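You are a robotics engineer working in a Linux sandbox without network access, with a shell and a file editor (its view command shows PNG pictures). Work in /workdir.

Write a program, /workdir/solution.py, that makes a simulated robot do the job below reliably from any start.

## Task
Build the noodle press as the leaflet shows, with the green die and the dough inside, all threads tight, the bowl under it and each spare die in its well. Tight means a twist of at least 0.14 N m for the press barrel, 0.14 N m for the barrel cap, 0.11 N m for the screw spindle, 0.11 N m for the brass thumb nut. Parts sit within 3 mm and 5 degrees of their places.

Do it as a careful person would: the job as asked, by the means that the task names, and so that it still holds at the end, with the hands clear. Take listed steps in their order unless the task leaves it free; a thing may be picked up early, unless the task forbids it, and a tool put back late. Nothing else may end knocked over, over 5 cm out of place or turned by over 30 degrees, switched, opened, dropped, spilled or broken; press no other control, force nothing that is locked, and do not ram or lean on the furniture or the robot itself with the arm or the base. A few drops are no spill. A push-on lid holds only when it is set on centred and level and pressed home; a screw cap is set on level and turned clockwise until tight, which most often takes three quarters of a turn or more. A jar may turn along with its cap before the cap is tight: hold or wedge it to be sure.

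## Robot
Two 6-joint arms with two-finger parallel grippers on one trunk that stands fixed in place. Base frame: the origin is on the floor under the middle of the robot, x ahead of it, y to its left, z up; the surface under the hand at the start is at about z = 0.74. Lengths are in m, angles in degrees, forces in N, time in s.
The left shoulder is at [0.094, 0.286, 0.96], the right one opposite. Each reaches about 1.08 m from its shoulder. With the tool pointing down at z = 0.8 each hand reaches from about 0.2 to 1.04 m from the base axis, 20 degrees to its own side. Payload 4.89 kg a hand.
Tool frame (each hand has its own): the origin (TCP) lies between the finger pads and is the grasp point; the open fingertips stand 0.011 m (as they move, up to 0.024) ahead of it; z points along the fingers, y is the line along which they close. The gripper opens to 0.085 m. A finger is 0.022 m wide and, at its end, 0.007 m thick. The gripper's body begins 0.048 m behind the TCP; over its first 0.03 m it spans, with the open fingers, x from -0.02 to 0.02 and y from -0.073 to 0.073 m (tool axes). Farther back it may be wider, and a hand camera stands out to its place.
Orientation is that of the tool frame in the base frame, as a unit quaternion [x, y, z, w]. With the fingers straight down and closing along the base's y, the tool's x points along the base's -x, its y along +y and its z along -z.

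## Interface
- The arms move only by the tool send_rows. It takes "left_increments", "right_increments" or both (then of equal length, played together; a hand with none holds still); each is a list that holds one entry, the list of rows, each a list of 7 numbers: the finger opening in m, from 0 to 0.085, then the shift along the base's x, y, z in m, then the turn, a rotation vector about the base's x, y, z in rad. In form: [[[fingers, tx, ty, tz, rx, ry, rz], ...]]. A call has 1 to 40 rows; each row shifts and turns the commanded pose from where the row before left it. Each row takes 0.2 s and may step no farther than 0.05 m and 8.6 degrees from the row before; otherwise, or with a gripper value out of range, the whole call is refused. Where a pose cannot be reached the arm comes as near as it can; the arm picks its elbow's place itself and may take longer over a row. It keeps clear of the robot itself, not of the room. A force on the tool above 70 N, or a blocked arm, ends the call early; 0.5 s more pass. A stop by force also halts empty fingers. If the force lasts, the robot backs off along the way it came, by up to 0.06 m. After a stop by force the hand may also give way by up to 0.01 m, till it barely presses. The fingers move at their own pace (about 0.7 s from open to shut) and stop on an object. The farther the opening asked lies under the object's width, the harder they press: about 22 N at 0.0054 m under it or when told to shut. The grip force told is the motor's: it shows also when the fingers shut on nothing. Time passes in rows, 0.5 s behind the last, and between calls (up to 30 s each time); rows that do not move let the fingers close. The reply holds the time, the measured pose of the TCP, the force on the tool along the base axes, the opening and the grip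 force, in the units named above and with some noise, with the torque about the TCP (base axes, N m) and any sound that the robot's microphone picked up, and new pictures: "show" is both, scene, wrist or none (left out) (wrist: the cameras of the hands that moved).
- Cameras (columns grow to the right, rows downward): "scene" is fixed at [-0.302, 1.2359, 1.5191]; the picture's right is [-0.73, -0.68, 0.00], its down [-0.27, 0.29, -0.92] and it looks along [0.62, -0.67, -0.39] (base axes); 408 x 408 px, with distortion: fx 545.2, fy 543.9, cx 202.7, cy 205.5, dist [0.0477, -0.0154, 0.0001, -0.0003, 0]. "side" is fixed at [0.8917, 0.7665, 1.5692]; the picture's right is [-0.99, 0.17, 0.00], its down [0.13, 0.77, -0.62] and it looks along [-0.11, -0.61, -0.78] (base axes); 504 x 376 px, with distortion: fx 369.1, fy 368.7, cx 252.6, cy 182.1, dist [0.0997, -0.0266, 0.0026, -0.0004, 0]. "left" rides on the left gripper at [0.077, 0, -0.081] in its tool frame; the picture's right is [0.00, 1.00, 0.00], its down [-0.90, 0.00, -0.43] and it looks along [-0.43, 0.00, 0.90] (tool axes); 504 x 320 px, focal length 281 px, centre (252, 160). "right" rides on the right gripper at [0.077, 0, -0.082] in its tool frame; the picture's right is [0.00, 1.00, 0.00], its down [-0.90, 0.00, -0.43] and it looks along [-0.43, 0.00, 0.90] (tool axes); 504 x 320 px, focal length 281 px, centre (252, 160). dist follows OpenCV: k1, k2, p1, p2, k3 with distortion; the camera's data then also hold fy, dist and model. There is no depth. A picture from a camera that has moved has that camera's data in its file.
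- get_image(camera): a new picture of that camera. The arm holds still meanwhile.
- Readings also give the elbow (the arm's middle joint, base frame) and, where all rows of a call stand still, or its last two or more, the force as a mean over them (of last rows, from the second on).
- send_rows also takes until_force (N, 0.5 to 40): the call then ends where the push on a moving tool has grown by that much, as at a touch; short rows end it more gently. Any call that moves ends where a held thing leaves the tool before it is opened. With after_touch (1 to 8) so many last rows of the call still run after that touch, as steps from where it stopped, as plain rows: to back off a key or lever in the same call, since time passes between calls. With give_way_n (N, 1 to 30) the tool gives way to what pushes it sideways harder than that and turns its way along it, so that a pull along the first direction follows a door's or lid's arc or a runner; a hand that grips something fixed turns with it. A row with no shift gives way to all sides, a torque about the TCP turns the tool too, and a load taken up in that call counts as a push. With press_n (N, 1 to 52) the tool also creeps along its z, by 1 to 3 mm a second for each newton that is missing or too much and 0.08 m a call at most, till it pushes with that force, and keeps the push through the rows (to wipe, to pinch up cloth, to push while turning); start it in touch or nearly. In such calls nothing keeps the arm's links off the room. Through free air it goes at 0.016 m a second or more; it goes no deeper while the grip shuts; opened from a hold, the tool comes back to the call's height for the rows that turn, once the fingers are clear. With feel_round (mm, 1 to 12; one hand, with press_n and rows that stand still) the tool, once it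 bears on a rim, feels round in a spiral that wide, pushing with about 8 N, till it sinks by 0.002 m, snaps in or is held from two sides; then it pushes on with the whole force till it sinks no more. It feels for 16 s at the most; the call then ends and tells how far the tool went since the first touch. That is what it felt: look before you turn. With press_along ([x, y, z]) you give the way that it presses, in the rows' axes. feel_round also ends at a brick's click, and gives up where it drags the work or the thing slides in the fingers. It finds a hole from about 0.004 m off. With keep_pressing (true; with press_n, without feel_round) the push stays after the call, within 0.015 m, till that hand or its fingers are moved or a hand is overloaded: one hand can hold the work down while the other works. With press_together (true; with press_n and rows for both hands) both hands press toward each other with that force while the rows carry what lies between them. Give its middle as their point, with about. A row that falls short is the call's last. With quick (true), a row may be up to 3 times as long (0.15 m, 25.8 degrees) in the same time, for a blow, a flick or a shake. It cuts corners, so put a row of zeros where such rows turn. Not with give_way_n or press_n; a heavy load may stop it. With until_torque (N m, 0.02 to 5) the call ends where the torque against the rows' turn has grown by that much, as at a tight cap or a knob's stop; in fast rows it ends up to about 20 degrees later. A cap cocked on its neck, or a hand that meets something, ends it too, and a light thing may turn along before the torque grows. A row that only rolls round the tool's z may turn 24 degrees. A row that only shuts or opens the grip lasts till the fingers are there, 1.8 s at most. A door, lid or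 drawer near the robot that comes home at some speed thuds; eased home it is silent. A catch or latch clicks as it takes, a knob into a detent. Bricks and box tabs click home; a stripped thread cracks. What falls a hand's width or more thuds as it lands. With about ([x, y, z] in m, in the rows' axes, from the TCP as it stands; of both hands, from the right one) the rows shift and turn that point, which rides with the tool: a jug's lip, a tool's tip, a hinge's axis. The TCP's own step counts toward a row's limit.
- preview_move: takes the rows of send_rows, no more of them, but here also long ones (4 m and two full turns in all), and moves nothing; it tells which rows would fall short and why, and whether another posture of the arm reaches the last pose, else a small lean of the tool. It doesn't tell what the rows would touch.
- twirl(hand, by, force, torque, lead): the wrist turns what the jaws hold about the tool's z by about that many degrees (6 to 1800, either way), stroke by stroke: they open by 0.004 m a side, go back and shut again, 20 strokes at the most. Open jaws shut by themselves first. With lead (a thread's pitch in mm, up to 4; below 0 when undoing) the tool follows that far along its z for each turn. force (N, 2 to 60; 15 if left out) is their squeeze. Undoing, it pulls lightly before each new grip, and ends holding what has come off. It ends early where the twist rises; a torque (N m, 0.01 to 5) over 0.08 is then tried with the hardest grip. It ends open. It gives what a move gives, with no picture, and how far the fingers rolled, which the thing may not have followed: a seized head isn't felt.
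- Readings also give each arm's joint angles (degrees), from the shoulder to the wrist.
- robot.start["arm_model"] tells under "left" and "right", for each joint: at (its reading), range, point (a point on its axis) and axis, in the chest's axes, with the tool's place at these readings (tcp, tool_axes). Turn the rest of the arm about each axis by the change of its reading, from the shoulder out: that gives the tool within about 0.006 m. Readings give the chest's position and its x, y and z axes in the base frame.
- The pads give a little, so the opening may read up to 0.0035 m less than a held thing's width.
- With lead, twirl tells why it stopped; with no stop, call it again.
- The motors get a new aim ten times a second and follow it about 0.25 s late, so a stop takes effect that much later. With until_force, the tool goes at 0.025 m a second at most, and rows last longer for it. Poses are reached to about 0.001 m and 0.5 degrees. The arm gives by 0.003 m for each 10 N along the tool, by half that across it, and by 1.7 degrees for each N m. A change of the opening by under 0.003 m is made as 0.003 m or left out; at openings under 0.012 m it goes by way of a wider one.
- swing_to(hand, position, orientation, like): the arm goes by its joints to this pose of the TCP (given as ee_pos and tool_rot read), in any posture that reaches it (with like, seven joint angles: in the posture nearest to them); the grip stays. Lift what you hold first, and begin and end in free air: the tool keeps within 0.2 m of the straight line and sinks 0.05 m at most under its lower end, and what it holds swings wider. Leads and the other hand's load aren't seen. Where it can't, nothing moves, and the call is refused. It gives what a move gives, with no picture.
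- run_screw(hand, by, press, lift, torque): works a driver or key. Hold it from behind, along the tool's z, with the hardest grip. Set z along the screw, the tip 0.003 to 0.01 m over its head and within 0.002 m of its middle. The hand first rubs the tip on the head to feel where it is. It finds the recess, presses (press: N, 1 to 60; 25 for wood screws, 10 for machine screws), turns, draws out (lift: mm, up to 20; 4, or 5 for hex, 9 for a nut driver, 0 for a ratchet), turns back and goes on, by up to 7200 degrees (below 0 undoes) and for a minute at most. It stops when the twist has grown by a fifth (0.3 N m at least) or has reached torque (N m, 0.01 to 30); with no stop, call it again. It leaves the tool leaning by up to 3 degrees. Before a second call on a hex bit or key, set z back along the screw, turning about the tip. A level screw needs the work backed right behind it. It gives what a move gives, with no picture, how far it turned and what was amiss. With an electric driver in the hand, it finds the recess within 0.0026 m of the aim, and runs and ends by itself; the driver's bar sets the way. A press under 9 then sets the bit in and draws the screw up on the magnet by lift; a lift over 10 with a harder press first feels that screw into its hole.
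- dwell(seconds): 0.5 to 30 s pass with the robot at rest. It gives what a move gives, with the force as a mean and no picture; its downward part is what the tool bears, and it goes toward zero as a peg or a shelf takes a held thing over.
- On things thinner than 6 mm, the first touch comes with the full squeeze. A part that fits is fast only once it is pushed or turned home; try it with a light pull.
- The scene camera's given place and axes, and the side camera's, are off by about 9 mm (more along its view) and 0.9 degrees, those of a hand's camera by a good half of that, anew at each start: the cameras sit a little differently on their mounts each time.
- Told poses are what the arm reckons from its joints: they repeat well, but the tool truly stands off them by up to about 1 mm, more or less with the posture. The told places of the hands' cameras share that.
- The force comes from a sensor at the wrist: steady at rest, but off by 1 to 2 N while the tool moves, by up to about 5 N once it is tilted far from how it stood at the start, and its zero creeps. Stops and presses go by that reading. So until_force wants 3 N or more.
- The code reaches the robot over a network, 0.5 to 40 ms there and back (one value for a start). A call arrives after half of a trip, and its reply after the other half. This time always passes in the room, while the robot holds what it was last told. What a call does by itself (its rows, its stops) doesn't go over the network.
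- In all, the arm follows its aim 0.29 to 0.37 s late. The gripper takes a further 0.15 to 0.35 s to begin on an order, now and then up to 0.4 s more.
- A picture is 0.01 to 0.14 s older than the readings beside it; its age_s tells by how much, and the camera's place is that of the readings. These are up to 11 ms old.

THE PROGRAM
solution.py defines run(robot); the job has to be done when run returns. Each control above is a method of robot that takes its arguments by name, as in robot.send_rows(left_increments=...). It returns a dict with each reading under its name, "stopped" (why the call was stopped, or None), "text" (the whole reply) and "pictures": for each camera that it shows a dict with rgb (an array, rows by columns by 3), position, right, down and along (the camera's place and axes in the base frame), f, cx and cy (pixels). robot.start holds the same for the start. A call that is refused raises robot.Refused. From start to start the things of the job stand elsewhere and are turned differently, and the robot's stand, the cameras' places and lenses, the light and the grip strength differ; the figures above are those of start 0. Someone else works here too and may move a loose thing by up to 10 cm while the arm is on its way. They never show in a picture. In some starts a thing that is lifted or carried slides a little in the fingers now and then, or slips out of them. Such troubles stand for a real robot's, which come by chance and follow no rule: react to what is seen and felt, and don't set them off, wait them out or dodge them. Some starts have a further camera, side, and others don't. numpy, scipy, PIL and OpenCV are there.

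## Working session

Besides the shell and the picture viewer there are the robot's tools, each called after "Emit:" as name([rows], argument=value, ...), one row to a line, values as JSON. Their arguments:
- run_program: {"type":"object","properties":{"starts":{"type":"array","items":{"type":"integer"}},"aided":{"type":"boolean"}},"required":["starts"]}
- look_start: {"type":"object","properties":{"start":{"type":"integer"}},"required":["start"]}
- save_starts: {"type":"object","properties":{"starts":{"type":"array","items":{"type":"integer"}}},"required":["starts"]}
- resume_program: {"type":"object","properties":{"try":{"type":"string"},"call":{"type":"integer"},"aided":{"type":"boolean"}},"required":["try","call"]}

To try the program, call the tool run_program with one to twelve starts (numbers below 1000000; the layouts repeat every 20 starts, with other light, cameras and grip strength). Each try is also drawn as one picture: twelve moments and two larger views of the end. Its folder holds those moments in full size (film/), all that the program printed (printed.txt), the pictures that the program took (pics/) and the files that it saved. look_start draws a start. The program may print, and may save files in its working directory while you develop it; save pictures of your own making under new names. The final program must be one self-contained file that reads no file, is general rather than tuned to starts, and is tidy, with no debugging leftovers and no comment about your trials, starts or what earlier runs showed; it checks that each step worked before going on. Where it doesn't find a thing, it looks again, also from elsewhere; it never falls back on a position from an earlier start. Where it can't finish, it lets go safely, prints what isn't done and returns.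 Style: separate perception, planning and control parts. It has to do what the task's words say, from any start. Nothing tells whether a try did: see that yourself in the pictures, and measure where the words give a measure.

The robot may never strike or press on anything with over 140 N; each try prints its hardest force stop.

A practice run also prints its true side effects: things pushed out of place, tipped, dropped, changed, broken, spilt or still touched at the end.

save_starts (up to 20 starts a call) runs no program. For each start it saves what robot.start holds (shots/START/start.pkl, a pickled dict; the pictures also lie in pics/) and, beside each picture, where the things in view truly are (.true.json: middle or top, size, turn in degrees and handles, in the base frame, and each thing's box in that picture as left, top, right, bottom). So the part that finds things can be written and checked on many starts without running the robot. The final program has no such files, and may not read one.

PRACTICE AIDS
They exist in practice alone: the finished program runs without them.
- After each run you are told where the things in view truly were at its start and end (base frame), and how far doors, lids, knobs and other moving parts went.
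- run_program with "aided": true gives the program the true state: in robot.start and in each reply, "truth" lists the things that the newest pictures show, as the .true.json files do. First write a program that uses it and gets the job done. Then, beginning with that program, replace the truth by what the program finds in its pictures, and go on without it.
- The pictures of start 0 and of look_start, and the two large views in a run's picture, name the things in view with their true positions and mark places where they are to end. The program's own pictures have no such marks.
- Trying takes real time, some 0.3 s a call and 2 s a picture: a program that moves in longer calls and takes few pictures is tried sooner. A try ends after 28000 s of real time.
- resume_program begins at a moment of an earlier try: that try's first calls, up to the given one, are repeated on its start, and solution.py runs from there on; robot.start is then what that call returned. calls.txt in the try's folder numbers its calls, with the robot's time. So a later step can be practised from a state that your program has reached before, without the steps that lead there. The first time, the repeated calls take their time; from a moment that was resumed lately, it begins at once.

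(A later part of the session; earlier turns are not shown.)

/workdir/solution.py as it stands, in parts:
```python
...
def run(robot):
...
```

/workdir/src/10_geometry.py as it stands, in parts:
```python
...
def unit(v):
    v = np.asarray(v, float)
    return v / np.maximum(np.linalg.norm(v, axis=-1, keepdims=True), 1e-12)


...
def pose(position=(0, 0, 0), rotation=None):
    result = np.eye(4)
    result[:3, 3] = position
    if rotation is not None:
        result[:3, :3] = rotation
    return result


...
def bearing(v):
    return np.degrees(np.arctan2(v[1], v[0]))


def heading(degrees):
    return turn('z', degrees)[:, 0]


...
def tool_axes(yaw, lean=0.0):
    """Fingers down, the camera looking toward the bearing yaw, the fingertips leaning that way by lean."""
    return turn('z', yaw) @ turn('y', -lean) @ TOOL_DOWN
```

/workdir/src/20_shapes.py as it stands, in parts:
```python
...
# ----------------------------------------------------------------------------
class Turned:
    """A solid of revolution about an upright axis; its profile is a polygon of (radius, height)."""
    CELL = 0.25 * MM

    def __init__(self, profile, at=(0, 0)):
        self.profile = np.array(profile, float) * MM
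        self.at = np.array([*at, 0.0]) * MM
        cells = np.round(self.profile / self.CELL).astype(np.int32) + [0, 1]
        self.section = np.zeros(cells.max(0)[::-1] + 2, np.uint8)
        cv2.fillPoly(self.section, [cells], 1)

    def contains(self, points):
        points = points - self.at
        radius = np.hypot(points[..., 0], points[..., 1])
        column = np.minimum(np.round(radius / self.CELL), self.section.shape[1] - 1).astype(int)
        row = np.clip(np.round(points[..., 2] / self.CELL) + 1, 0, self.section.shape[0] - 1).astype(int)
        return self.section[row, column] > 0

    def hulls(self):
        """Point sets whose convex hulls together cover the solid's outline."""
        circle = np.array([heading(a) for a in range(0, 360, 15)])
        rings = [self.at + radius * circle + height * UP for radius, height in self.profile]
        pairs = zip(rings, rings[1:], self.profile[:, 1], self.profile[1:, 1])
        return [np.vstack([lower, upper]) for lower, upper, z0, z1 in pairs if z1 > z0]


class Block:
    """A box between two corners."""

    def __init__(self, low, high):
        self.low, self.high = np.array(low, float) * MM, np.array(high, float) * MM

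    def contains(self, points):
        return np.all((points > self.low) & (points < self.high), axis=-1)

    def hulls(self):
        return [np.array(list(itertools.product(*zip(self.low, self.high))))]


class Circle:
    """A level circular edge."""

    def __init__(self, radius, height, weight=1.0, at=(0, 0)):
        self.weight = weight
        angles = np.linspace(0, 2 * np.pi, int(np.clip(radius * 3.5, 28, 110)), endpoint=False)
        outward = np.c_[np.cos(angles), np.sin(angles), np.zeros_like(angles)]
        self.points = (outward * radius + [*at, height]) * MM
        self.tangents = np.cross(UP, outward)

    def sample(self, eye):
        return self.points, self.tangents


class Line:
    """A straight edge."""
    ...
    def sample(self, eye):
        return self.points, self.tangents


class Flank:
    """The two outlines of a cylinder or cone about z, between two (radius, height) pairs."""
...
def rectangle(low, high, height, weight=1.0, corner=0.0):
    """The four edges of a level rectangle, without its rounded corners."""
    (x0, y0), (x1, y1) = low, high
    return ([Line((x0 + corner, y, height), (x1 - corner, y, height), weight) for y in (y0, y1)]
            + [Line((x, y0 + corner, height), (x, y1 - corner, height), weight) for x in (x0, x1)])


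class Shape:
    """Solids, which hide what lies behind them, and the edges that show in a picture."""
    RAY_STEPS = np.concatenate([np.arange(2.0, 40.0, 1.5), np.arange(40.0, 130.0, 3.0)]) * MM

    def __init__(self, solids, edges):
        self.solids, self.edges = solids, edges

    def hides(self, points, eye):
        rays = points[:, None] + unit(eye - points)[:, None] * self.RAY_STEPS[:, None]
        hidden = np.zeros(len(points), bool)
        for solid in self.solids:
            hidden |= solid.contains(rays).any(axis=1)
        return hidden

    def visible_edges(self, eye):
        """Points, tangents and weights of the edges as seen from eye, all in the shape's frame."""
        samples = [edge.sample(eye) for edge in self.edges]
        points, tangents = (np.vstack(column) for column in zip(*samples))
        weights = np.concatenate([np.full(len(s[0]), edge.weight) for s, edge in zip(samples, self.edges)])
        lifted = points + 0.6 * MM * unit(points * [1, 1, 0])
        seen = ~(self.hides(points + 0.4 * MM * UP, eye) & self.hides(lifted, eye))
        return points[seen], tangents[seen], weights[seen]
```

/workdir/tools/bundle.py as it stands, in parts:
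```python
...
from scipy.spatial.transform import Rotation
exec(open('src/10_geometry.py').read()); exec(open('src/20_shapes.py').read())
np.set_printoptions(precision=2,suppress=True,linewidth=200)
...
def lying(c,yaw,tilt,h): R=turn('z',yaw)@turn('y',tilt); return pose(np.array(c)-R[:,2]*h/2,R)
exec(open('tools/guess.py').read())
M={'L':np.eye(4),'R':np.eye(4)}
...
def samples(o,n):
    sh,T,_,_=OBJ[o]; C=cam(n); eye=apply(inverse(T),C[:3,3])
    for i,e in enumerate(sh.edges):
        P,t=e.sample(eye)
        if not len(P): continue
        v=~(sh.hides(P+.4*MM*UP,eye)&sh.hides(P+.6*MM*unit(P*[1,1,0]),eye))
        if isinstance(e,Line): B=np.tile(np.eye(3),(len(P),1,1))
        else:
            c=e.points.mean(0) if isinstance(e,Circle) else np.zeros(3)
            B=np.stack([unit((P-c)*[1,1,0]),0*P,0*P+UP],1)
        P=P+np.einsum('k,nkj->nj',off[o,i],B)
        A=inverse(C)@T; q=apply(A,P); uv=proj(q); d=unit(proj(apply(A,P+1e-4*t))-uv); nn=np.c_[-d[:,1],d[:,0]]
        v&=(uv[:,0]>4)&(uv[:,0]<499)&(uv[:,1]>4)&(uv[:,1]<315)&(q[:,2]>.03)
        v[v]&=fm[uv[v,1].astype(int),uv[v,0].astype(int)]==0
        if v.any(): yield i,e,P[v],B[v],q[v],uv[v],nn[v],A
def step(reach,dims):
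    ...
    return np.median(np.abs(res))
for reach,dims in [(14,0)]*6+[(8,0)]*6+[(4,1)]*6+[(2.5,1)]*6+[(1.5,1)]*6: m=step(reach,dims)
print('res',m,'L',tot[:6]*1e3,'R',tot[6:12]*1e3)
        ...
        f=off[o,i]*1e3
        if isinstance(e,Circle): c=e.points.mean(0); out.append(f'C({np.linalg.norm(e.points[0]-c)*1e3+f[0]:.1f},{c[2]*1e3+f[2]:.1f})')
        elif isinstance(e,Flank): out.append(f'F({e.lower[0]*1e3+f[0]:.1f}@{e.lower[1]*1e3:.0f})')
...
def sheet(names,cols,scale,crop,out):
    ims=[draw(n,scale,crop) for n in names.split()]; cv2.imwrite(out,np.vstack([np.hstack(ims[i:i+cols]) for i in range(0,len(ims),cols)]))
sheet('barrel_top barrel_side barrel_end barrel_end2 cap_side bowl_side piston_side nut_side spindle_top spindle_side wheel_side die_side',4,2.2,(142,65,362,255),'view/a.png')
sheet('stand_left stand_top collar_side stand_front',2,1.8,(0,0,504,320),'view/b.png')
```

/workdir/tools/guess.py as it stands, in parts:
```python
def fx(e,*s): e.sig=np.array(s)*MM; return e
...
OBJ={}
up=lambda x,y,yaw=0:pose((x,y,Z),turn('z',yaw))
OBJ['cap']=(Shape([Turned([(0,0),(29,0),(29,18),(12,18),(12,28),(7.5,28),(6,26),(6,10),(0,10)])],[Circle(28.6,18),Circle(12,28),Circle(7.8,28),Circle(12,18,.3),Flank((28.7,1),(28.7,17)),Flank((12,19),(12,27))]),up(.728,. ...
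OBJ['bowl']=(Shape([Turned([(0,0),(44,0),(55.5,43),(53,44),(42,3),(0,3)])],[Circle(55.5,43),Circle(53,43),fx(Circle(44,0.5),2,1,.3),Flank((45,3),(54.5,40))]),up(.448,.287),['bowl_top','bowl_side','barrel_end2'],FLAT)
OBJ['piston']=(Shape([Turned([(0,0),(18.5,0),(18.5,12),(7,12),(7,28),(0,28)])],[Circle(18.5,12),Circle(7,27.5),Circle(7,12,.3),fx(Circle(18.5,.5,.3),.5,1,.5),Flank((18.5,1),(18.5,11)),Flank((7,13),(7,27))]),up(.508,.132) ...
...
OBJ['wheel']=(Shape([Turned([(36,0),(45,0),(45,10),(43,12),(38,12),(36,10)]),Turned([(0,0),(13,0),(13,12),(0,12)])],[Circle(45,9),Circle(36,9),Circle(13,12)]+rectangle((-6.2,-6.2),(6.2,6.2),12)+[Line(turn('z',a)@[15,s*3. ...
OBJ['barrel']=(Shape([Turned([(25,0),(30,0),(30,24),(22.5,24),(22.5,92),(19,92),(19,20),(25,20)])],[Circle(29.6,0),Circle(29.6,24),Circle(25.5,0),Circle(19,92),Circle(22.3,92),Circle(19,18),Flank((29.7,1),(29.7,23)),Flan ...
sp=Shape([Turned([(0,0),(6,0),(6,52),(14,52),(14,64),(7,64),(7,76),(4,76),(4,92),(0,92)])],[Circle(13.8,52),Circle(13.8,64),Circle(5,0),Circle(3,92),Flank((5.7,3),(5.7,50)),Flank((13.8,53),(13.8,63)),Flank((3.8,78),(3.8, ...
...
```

View /workdir/view/b.png

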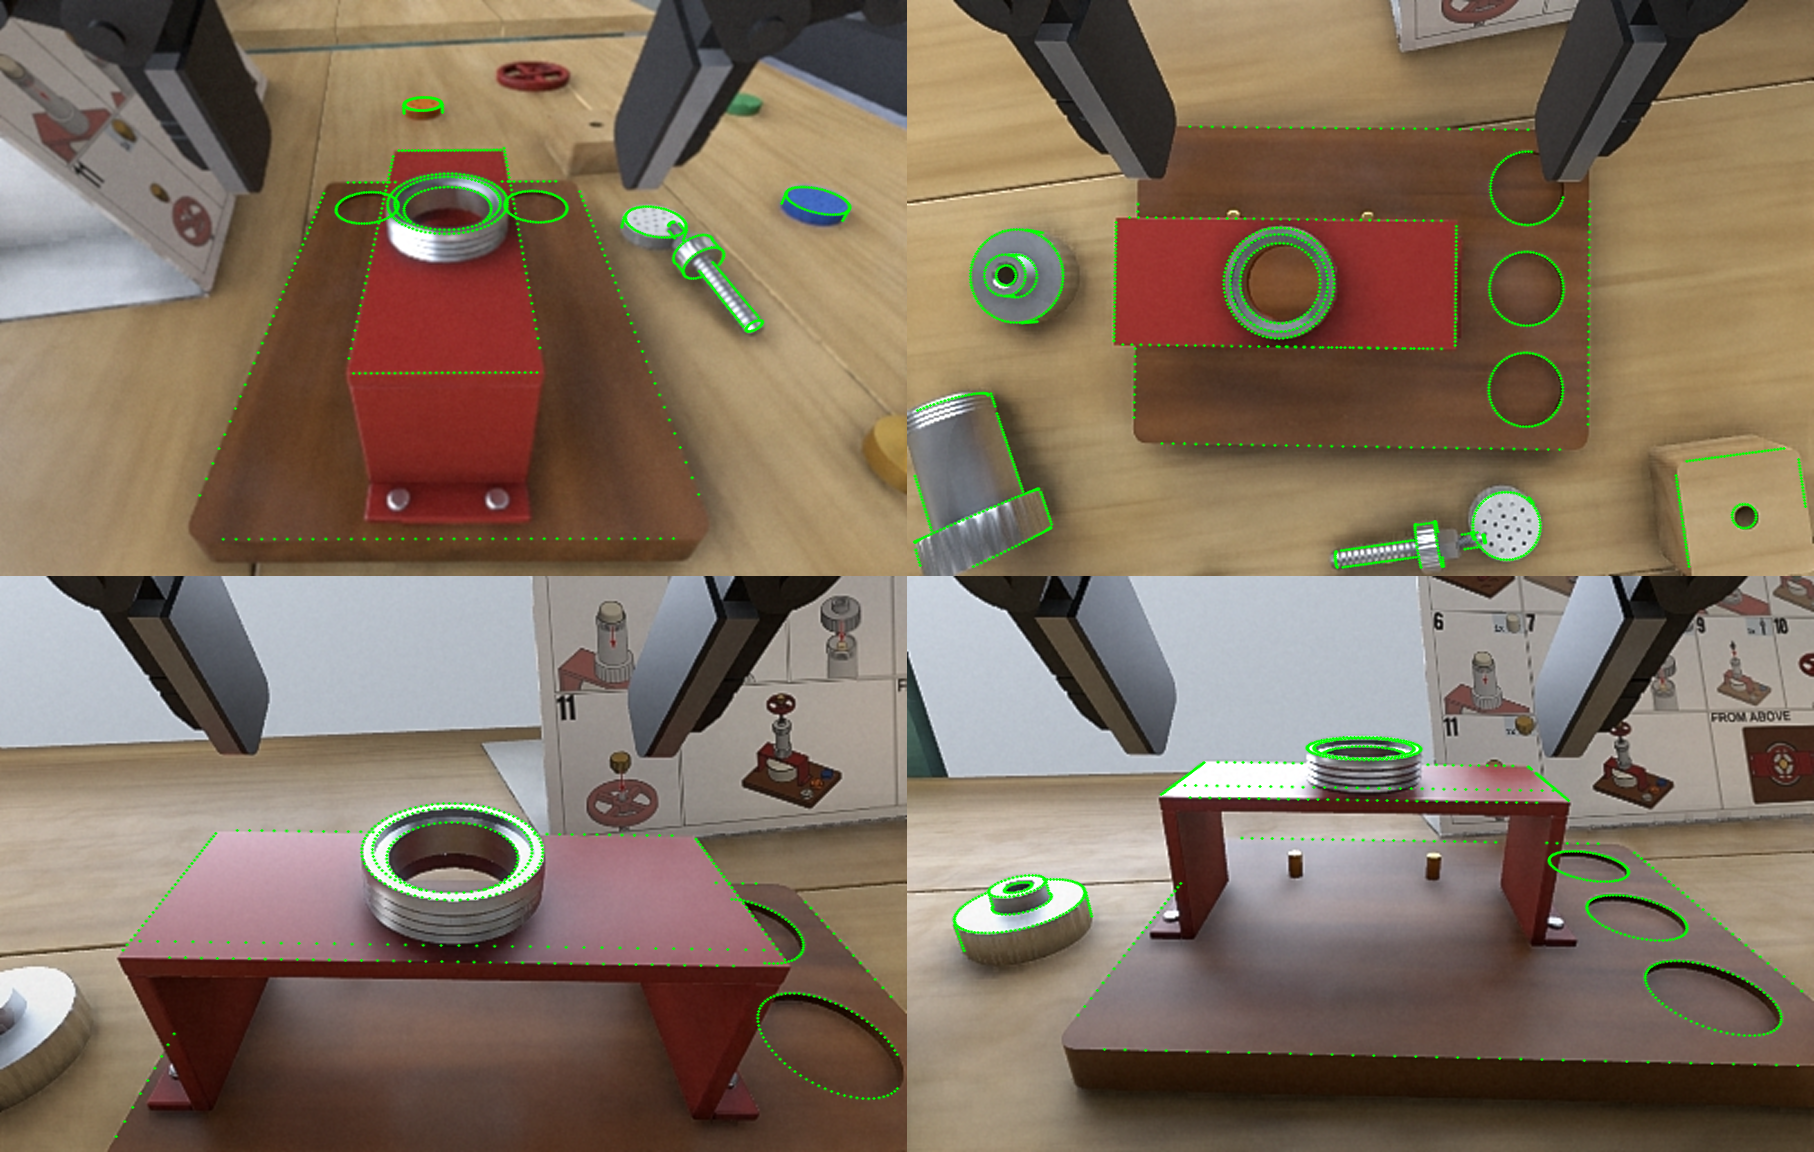

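```bash
cd /workdir; python3 - <<'E'
s=open('tools/bundle.py').read()
s=s.replace("if isinstance(e,Line): B=","if isinstance(e,Line) or hasattr(e,'shift'): B=").replace("if isinstance(e,Circle): c=e.points.mean(0); out","if isinstance(e,Circle) and not hasattr(e,'shift'): c=e.points.mean(0); out")
s=s.replace("sheet('stand_left stand_top collar_side stand_front',2,1.8,(0,0,504,320),'view/b.png')","sheet('stand_front wells_side',2,2.6,(90,50,440,250),'view/b.png')")
s=s.replace("[(14,0)]*6+[(8,0)]*6+[(4,1)]*6","[(12,0)]*5+[(6,0)]*5+[(3,0)]*5+[(3,1)]*3")
open('tools/bundle.py','w').write(s)
s=open('tools/guess.py').read()
s=s[:s.index('CX=-36')]+'''
def sh(e,*s): e.shift=1; return fx(e,*s)
CX=-35;BZ=20;TZ=86
OBJ['stand']=(Shape([Block((-135,-95,0),(135,95,BZ)),Block((CX-80,-30,TZ-6),(CX+80,30,TZ)),Block((CX-80,-30,0),(CX-74,30,TZ)),Block((CX+74,-30,0),(CX+80,30,TZ)),Turned([(18,TZ),(24.5,TZ),(24.5,100),(21.7,100),(21.7,96),(18,96)],(CX,0))],
  [fx(l,.1,.1,.3) for l in rectangle((-135,-95),(135,95),BZ,1,12)]+[fx(l,1,1,1) for l in rectangle((CX-80,-30),(CX+80,30),TZ)]+[fx(Line((CX-70,-30,TZ-6),(CX+70,-30,TZ-6)),1,.1,2),sh(Circle(24.3,100,1,(CX,0)),1,1,.2),Circle(21.5,100,1,(CX,0)),Circle(18,96.5,1,(CX,0))]+[sh(Circle(22,BZ,1,(98,y)),1,1,.1) for y in(-60,0,60)]+[sh(Circle(3.5,32,1,(CX+x,36)),3,3,3) for x in(-38,38)]),up(.694,.009,-98),['stand_left','stand_top','collar_top','collar_side','stand_front','wells_top','wells_side'],YAW)
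'''
s=s.replace("Circle(55.5,43),Circle(53,43),fx(Circle(44,0.5),2,1,.3),Flank((45,3),(54.5,40))","fx(Circle(55.3,43),.3,1,.5),Circle(52.8,43),fx(Circle(47,0.5),2,1,.3),Flank((47.5,3),(54,40))").replace("(44,0),(55.5,43),(53,44),(42,3)","(47,0),(55.5,43),(53,44),(45,3)")
s=s.replace("-93,82","-85,83").replace("Flank((22.5,26),(22.5,78)),Flank((22.8,81),(22.8,91))","Flank((22,26),(22,78)),Flank((22,81),(22,91))")
open('tools/guess.py','w').write(s)
E
python3 tools/bundle.py | grep -A1 -E '^(res|stand|bowl|spindle|barrel)'
```

```text
res 0.25 L [-1.82 -2.3  -5.31 -7.57 -5.24  8.61] R [-3.17 -2.74 -0.39 -5.8  12.9  -7.69]
cap [727.44 215.32 739.45] yaw -0.0 tilt 0.0
--
bowl [447.4  287.95 739.71] yaw 0.0 tilt 0.0
    C(55.5,42.1) C(52.8,43.1) C(47.6,0.8) F(48.6@3)
--
barrel [569.2  238.02 772.02] yaw -163.0 tilt 96.8
    C(28.8,-0.0) C(29.2,24.2) C(26.2,-0.5) C(18.5,91.2) C(21.7,91.5) C(18.6,19.8) F(29.8@1) F(21.7@26) F(21.9@81)
spindle [527.96  47.15 746.55] yaw -85.2 tilt 83.0
    C(12.9,52.3) C(13.1,64.3) C(4.9,0.8) C(2.1,91.2) F(4.7@3) F(12.6@53) F(3.8@78)
stand [693.33   9.47 738.89] yaw -98.3 tilt 0.0
    L(-0.0,-95.1,20.1) L(0.0,95.0,19.9) L(-135.0,0.0,20.0) L(135.0,0.0,20.1) L(-35.0,-29.9,85.9) L(-35.0,30.2,85.8) L(-114.7,-0.0,86.1) L(44.8,-0.0,86.1) L(-35.0,-30.0,80.2) L(-35.0,0.1,99.9) C(21.5,100.0) C(17.9,96.9) L(97.9,-60.2,20.0) L(97.9,-0.2,20.0) L(97.9,59.8,20.0) L(-74.1,39.8,30.6) L(3.3,39.1,33.4)
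```

View /workdir/view/b.png

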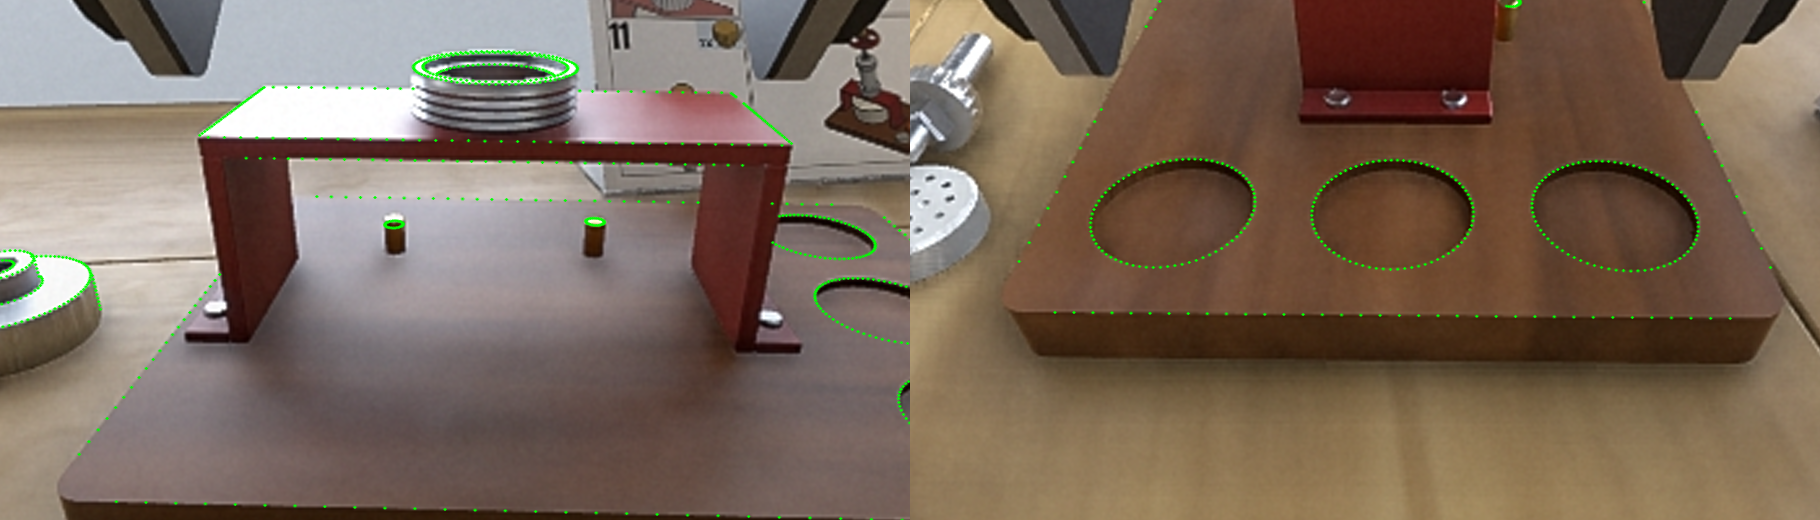

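View /workdir/view/a.png

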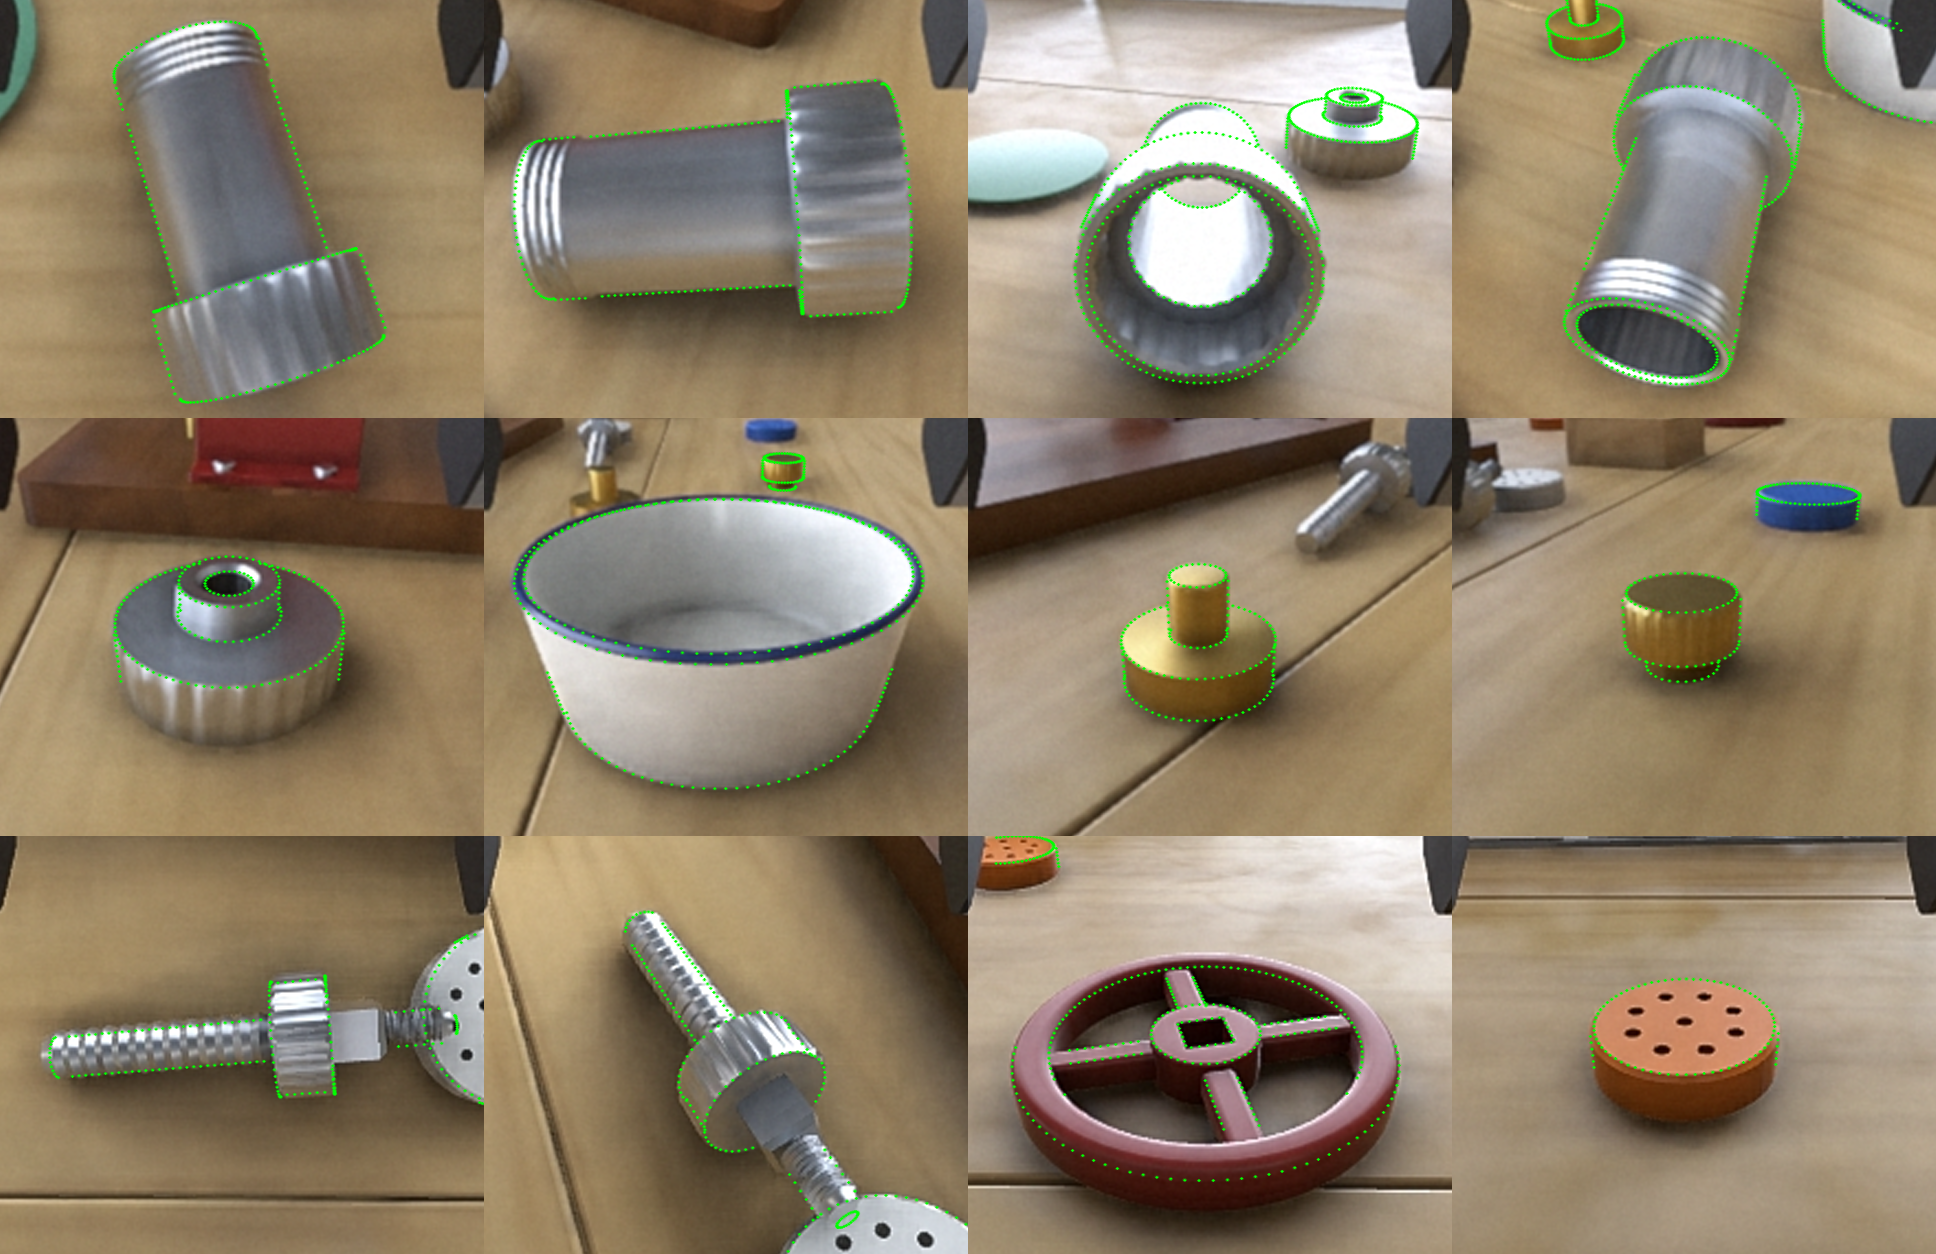

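```bash
cd /workdir
cat > src/00_header.py <<'E'
"""Builds the noodle press in the order of its leaflet.

The file has five parts: models (geometry, shapes, the catalogue of things), perception, planning, control,
and the job, which strings them together and checks every step.
"""
import itertools
from dataclasses import dataclass, field

import cv2
import numpy as np
from scipy.spatial.transform import Rotation

E
python3 - <<'E'
s=open('src/20_shapes.py').read()
a=s.index('class Turned'); b=s.index('class Circle')
s=s[:a]+'''class Turned:
    """A solid of revolution about an upright axis; its profile is a polygon of (radius, height)."""
    CELL = 0.25 * MM
    BORDER = 80

    def __init__(self, profile, at=(0, 0)):
        self.profile = np.array(profile, float) * MM
        self.at = np.array([*at, 0.0]) * MM
        cells = np.round(self.profile / self.CELL).astype(np.int32) + [0, self.BORDER]
        section = np.zeros(cells.max(0)[::-1] + self.BORDER, np.uint8)
        cv2.fillPoly(section, [cells], 1)
        outside, inside = (cv2.distanceTransform(mask, cv2.DIST_L2, 5) for mask in (1 - section, section))
        self.field = (outside - inside) * self.CELL

    def distance(self, points):
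        points = points - self.at
        column = np.hypot(points[..., 0], points[..., 1]) / self.CELL
        row = points[..., 2] / self.CELL + self.BORDER
        near_column = np.minimum(np.round(column), self.field.shape[1] - 1).astype(int)
        near_row = np.clip(np.round(row), 0, self.field.shape[0] - 1).astype(int)
        beyond = np.maximum(np.hypot(column - near_column, row - near_row) - 1, 0)
        return self.field[near_row, near_column] + beyond * self.CELL

    def hulls(self):
        """Point sets whose convex hulls together cover the solid's outline."""
        circle = np.array([heading(a) for a in range(0, 360, 15)])
        rings = [self.at + radius * circle + height * UP for radius, height in self.profile]
        pairs = zip(rings, rings[1:], self.profile[:, 1], self.profile[1:, 1])
        return [np.vstack([lower, upper]) for lower, upper, z0, z1 in pairs if z1 > z0]


class Block:
    """A box between two corners, in a frame that may be turned."""

    def __init__(self, low, high, rotation=None):
        self.low, self.high = np.array(low, float) * MM, np.array(high, float) * MM
        self.rotation = np.eye(3) if rotation is None else rotation

    def distance(self, points):
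        beyond = np.abs(points @ self.rotation - (self.low + self.high) / 2) - (self.high - self.low) / 2
        return np.linalg.norm(np.maximum(beyond, 0), axis=-1) + np.minimum(beyond.max(axis=-1), 0)

    def hulls(self):
        return [np.array(list(itertools.product(*zip(self.low, self.high)))) @ self.rotation.T]


'''+s[b:]
a=s.index('class Shape')
s=s[:a]+'''class Shape:
    """Solids, which take up room and hide what lies behind them, and the edges that show in a picture."""
    RAY_STEPS = np.concatenate([np.arange(2.0, 30.0, 1.5), np.arange(30.0, 130.0, 3.0)]) * MM

    def __init__(self, solids, edges=()):
        self.solids, self.edges = solids, edges
        self.hulls = [hull for solid in solids for hull in solid.hulls()]
        self.corners = np.vstack(self.hulls)
        self.middle = (self.corners.min(0) + self.corners.max(0)) / 2
        self.radius = np.linalg.norm(self.corners - self.middle, axis=1).max()

    def distance(self, points):
        return np.min([solid.distance(points) for solid in self.solids], axis=0)

    def hides(self, points, eye):
        steps = self.RAY_STEPS[self.RAY_STEPS < 2 * self.radius]
        rays = points[:, None] + unit(eye - points)[:, None] * steps[:, None]
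        return (self.distance(rays) < 0).any(axis=1)

    def visible_edges(self, eye):
        """Points, tangents and weights of the edges as seen from eye, all in the shape's frame."""
        samples = [edge.sample(eye) for edge in self.edges]
        points, tangents = (np.vstack(column) for column in zip(*samples))
        weights = np.concatenate([np.full(len(s[0]), edge.weight) for s, edge in zip(samples, self.edges)])
        seen = ~self.hides(points + 0.4 * MM * UP, eye)
        seen[~seen] = ~self.hides(points[~seen] + 0.7 * MM * unit(points[~seen] * [1, 1, 0]), eye)
        return points[seen], tangents[seen], weights[seen]


'''
open('src/20_shapes.py','w').write(s)
E
cat > build.py <<'E'
import sys,glob
s=''.join(open(f).read() for f in sorted(glob.glob('/workdir/src/*.py')))
for f in sys.argv[1:]: s+='\n\n'+open(f).read()
open('/workdir/solution.py','w').write(s.rstrip()+'\n')
compile(s,'solution.py','exec')
E
cat > src/50_kinematics.py <<'E'
# ----------------------------------------------------------------------------
# Planning: what an arm can reach
# ----------------------------------------------------------------------------
class Kinematics:
    """Closed-form inverse kinematics of one arm, elbow up, from the model that the robot gives."""
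    STRAIGHTEST_ELBOW = 9.0
    ROLL_LIMIT = 168.0

    def __init__(self, model, chest):
        points = np.array(model['point']) + chest
        self.base = np.array([*points[0, :2], points[1, 2]])
        across = unit(model['axis'][1])
        in_plane = points - np.outer(points @ across, across)
        self.upper_arm = np.linalg.norm(in_plane[3] - in_plane[1])
        self.forearm = np.linalg.norm(in_plane[4] - in_plane[3])
        self.wrist = np.linalg.norm(points[6] - points[5])
        self.hand = np.linalg.norm(np.array(model['tcp']) + chest - points[6])
        self.offset = (points[6] - self.base) @ across
        self.ranges = np.array(model['range'])

    def solve(self, tools):
        """For tool poses (n, 4, 4): whether each is reached, the last joint's roll, and the arm's skeleton."""
        fingers = tools[:, :3, 2]
        wrist = tools[:, :3, 3] - self.hand * fingers
        spoke = (wrist - self.base)[:, :2]
        span = np.maximum(np.linalg.norm(spoke, axis=1), abs(self.offset) + 0.01)
        azimuth = np.arctan2(spoke[:, 1], spoke[:, 0]) - np.arcsin(self.offset / span)
        outward = np.c_[np.cos(azimuth), np.sin(azimuth), np.zeros(len(tools))]
        across = np.cross(UP, outward)
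        link = unit(np.cross(fingers, across))
        knuckle = wrist - self.wrist * link
        reach, rise = np.sum((knuckle - self.base) * outward, axis=1), knuckle[:, 2] - self.base[2]
        a, b = self.upper_arm, self.forearm
        bend = np.arccos(np.clip((reach ** 2 + rise ** 2 - a * a - b * b) / (2 * a * b), -1, 1))
        shoulder = np.arctan2(reach, rise) - np.arctan2(b * np.sin(bend), a + b * np.cos(bend))
        pitch = np.degrees(shoulder + bend - np.arctan2(np.sum(link * outward, axis=1), link[:, 2])) + 90
        roll = np.degrees(np.arctan2(np.sum(tools[:, :3, 1] * -link, axis=1), np.sum(tools[:, :3, 0] * -link, axis=1)))
        reached = ((np.degrees(bend) > self.STRAIGHTEST_ELBOW) & (np.degrees(bend) < self.ranges[3, 1] - 6)
                   & (pitch > self.ranges[4, 0] + 8) & (pitch < self.ranges[4, 1] - 8) & (reach > 0.08)
                   & (np.abs(roll) < self.ROLL_LIMIT) & (np.abs(np.sum(fingers * across, axis=1)) < 0.9))
        elbow = self.base + a * (np.sin(shoulder)[:, None] * outward + np.cos(shoulder)[:, None] * UP)
        side = np.sign(self.offset) * across
        skeleton = [elbow, knuckle - self.offset * across - 0.015 * side, knuckle + 0.015 * side,
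                    wrist + 0.015 * link, wrist + 0.13 * fingers]
        return reached, roll, np.stack(skeleton, axis=1)

    def reaches(self, *tools):
        return bool(self.solve(np.array(tools))[0].all())

    def roll(self, tool):
        return float(self.solve(tool[None])[1][0])

    def outward(self, point):
        """The bearing of the arm's plane when the tool stands upright at point."""
        spoke = (point - self.base)[:2]
        return bearing(spoke) - np.degrees(np.arcsin(self.offset / max(np.linalg.norm(spoke), 0.2)))


E
cat > tools/lib.py <<'E'
import glob,pickle,sys,time,json
for _f in sorted(glob.glob('/workdir/src/*.py')): exec(compile(open(_f).read(),_f,'exec'))
np.set_printoptions(precision=3,suppress=True,linewidth=200)
E
python3 - <<'E'
exec(open('tools/lib.py').read())
d=pickle.load(open('shots/0/start.pkl','rb'))
for h in('left','right'):
    k=Kinematics(d['arm_model'][h],np.array(d['chest position'])); print(vars(k).keys(),k.base,k.upper_arm,k.forearm,k.wrist,k.hand,k.offset)
    T=pose(d[h+'_ee_pos'],Rotation.from_quat(d[h+'_tool_rot']).as_matrix()); print(k.solve(T[None]),d[h+'_elbow'],d[h+'_joint angles'],k.outward(T[:3,3]))
print(k.solve(pose([0.6203,-0.2404,1.0509],Rotation.from_quat([0.001,0.954,-0.001,0.299]).as_matrix())[None])[1],'5.1')
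print(k.roll(pose([.6,-.2,1],tool_axes(50))))
E
```

```text
dict_keys(['base', 'upper_arm', 'forearm', 'wrist', 'hand', 'offset', 'ranges']) [0.06 0.42 0.96] 0.4250354137636956 0.39201408946279626 0.14145405614544962 0.14200007042251767 -0.13401777454244426
(array([ True]), array([-14.195]), array([[[0.185, 0.452, 1.365],
        [0.494, 0.545, 1.142],
        [0.535, 0.386, 1.142],
        [0.683, 0.439, 1.142],
        [0.668, 0.436, 1.012]]])) [0.1799, 0.443, 1.367] [-14.2, 16.7, 0.0, 92.0, 108.7, 90.0, -14.2] 14.194706319588782
dict_keys(['base', 'upper_arm', 'forearm', 'wrist', 'hand', 'offset', 'ranges']) [ 0.06 -0.42  0.96] 0.4250040484520455 0.3919956108813174 0.14150045936321184 0.14200003521126336 0.1339985572422338
(array([ True]), array([-14.992]), array([[[ 0.142, -0.398,  1.376],
        [ 0.441, -0.333,  1.131],
        [ 0.399, -0.175,  1.131],
        [ 0.554, -0.149,  1.131],
        [ 0.539, -0.153,  1.001]]])) [0.125, -0.395, 1.3789] [15.0, 9.4, 0.0, 102.9, 112.3, 90.0, 15.0] 14.991643411959974
[-4.519] 5.1
41.1208412001699
```

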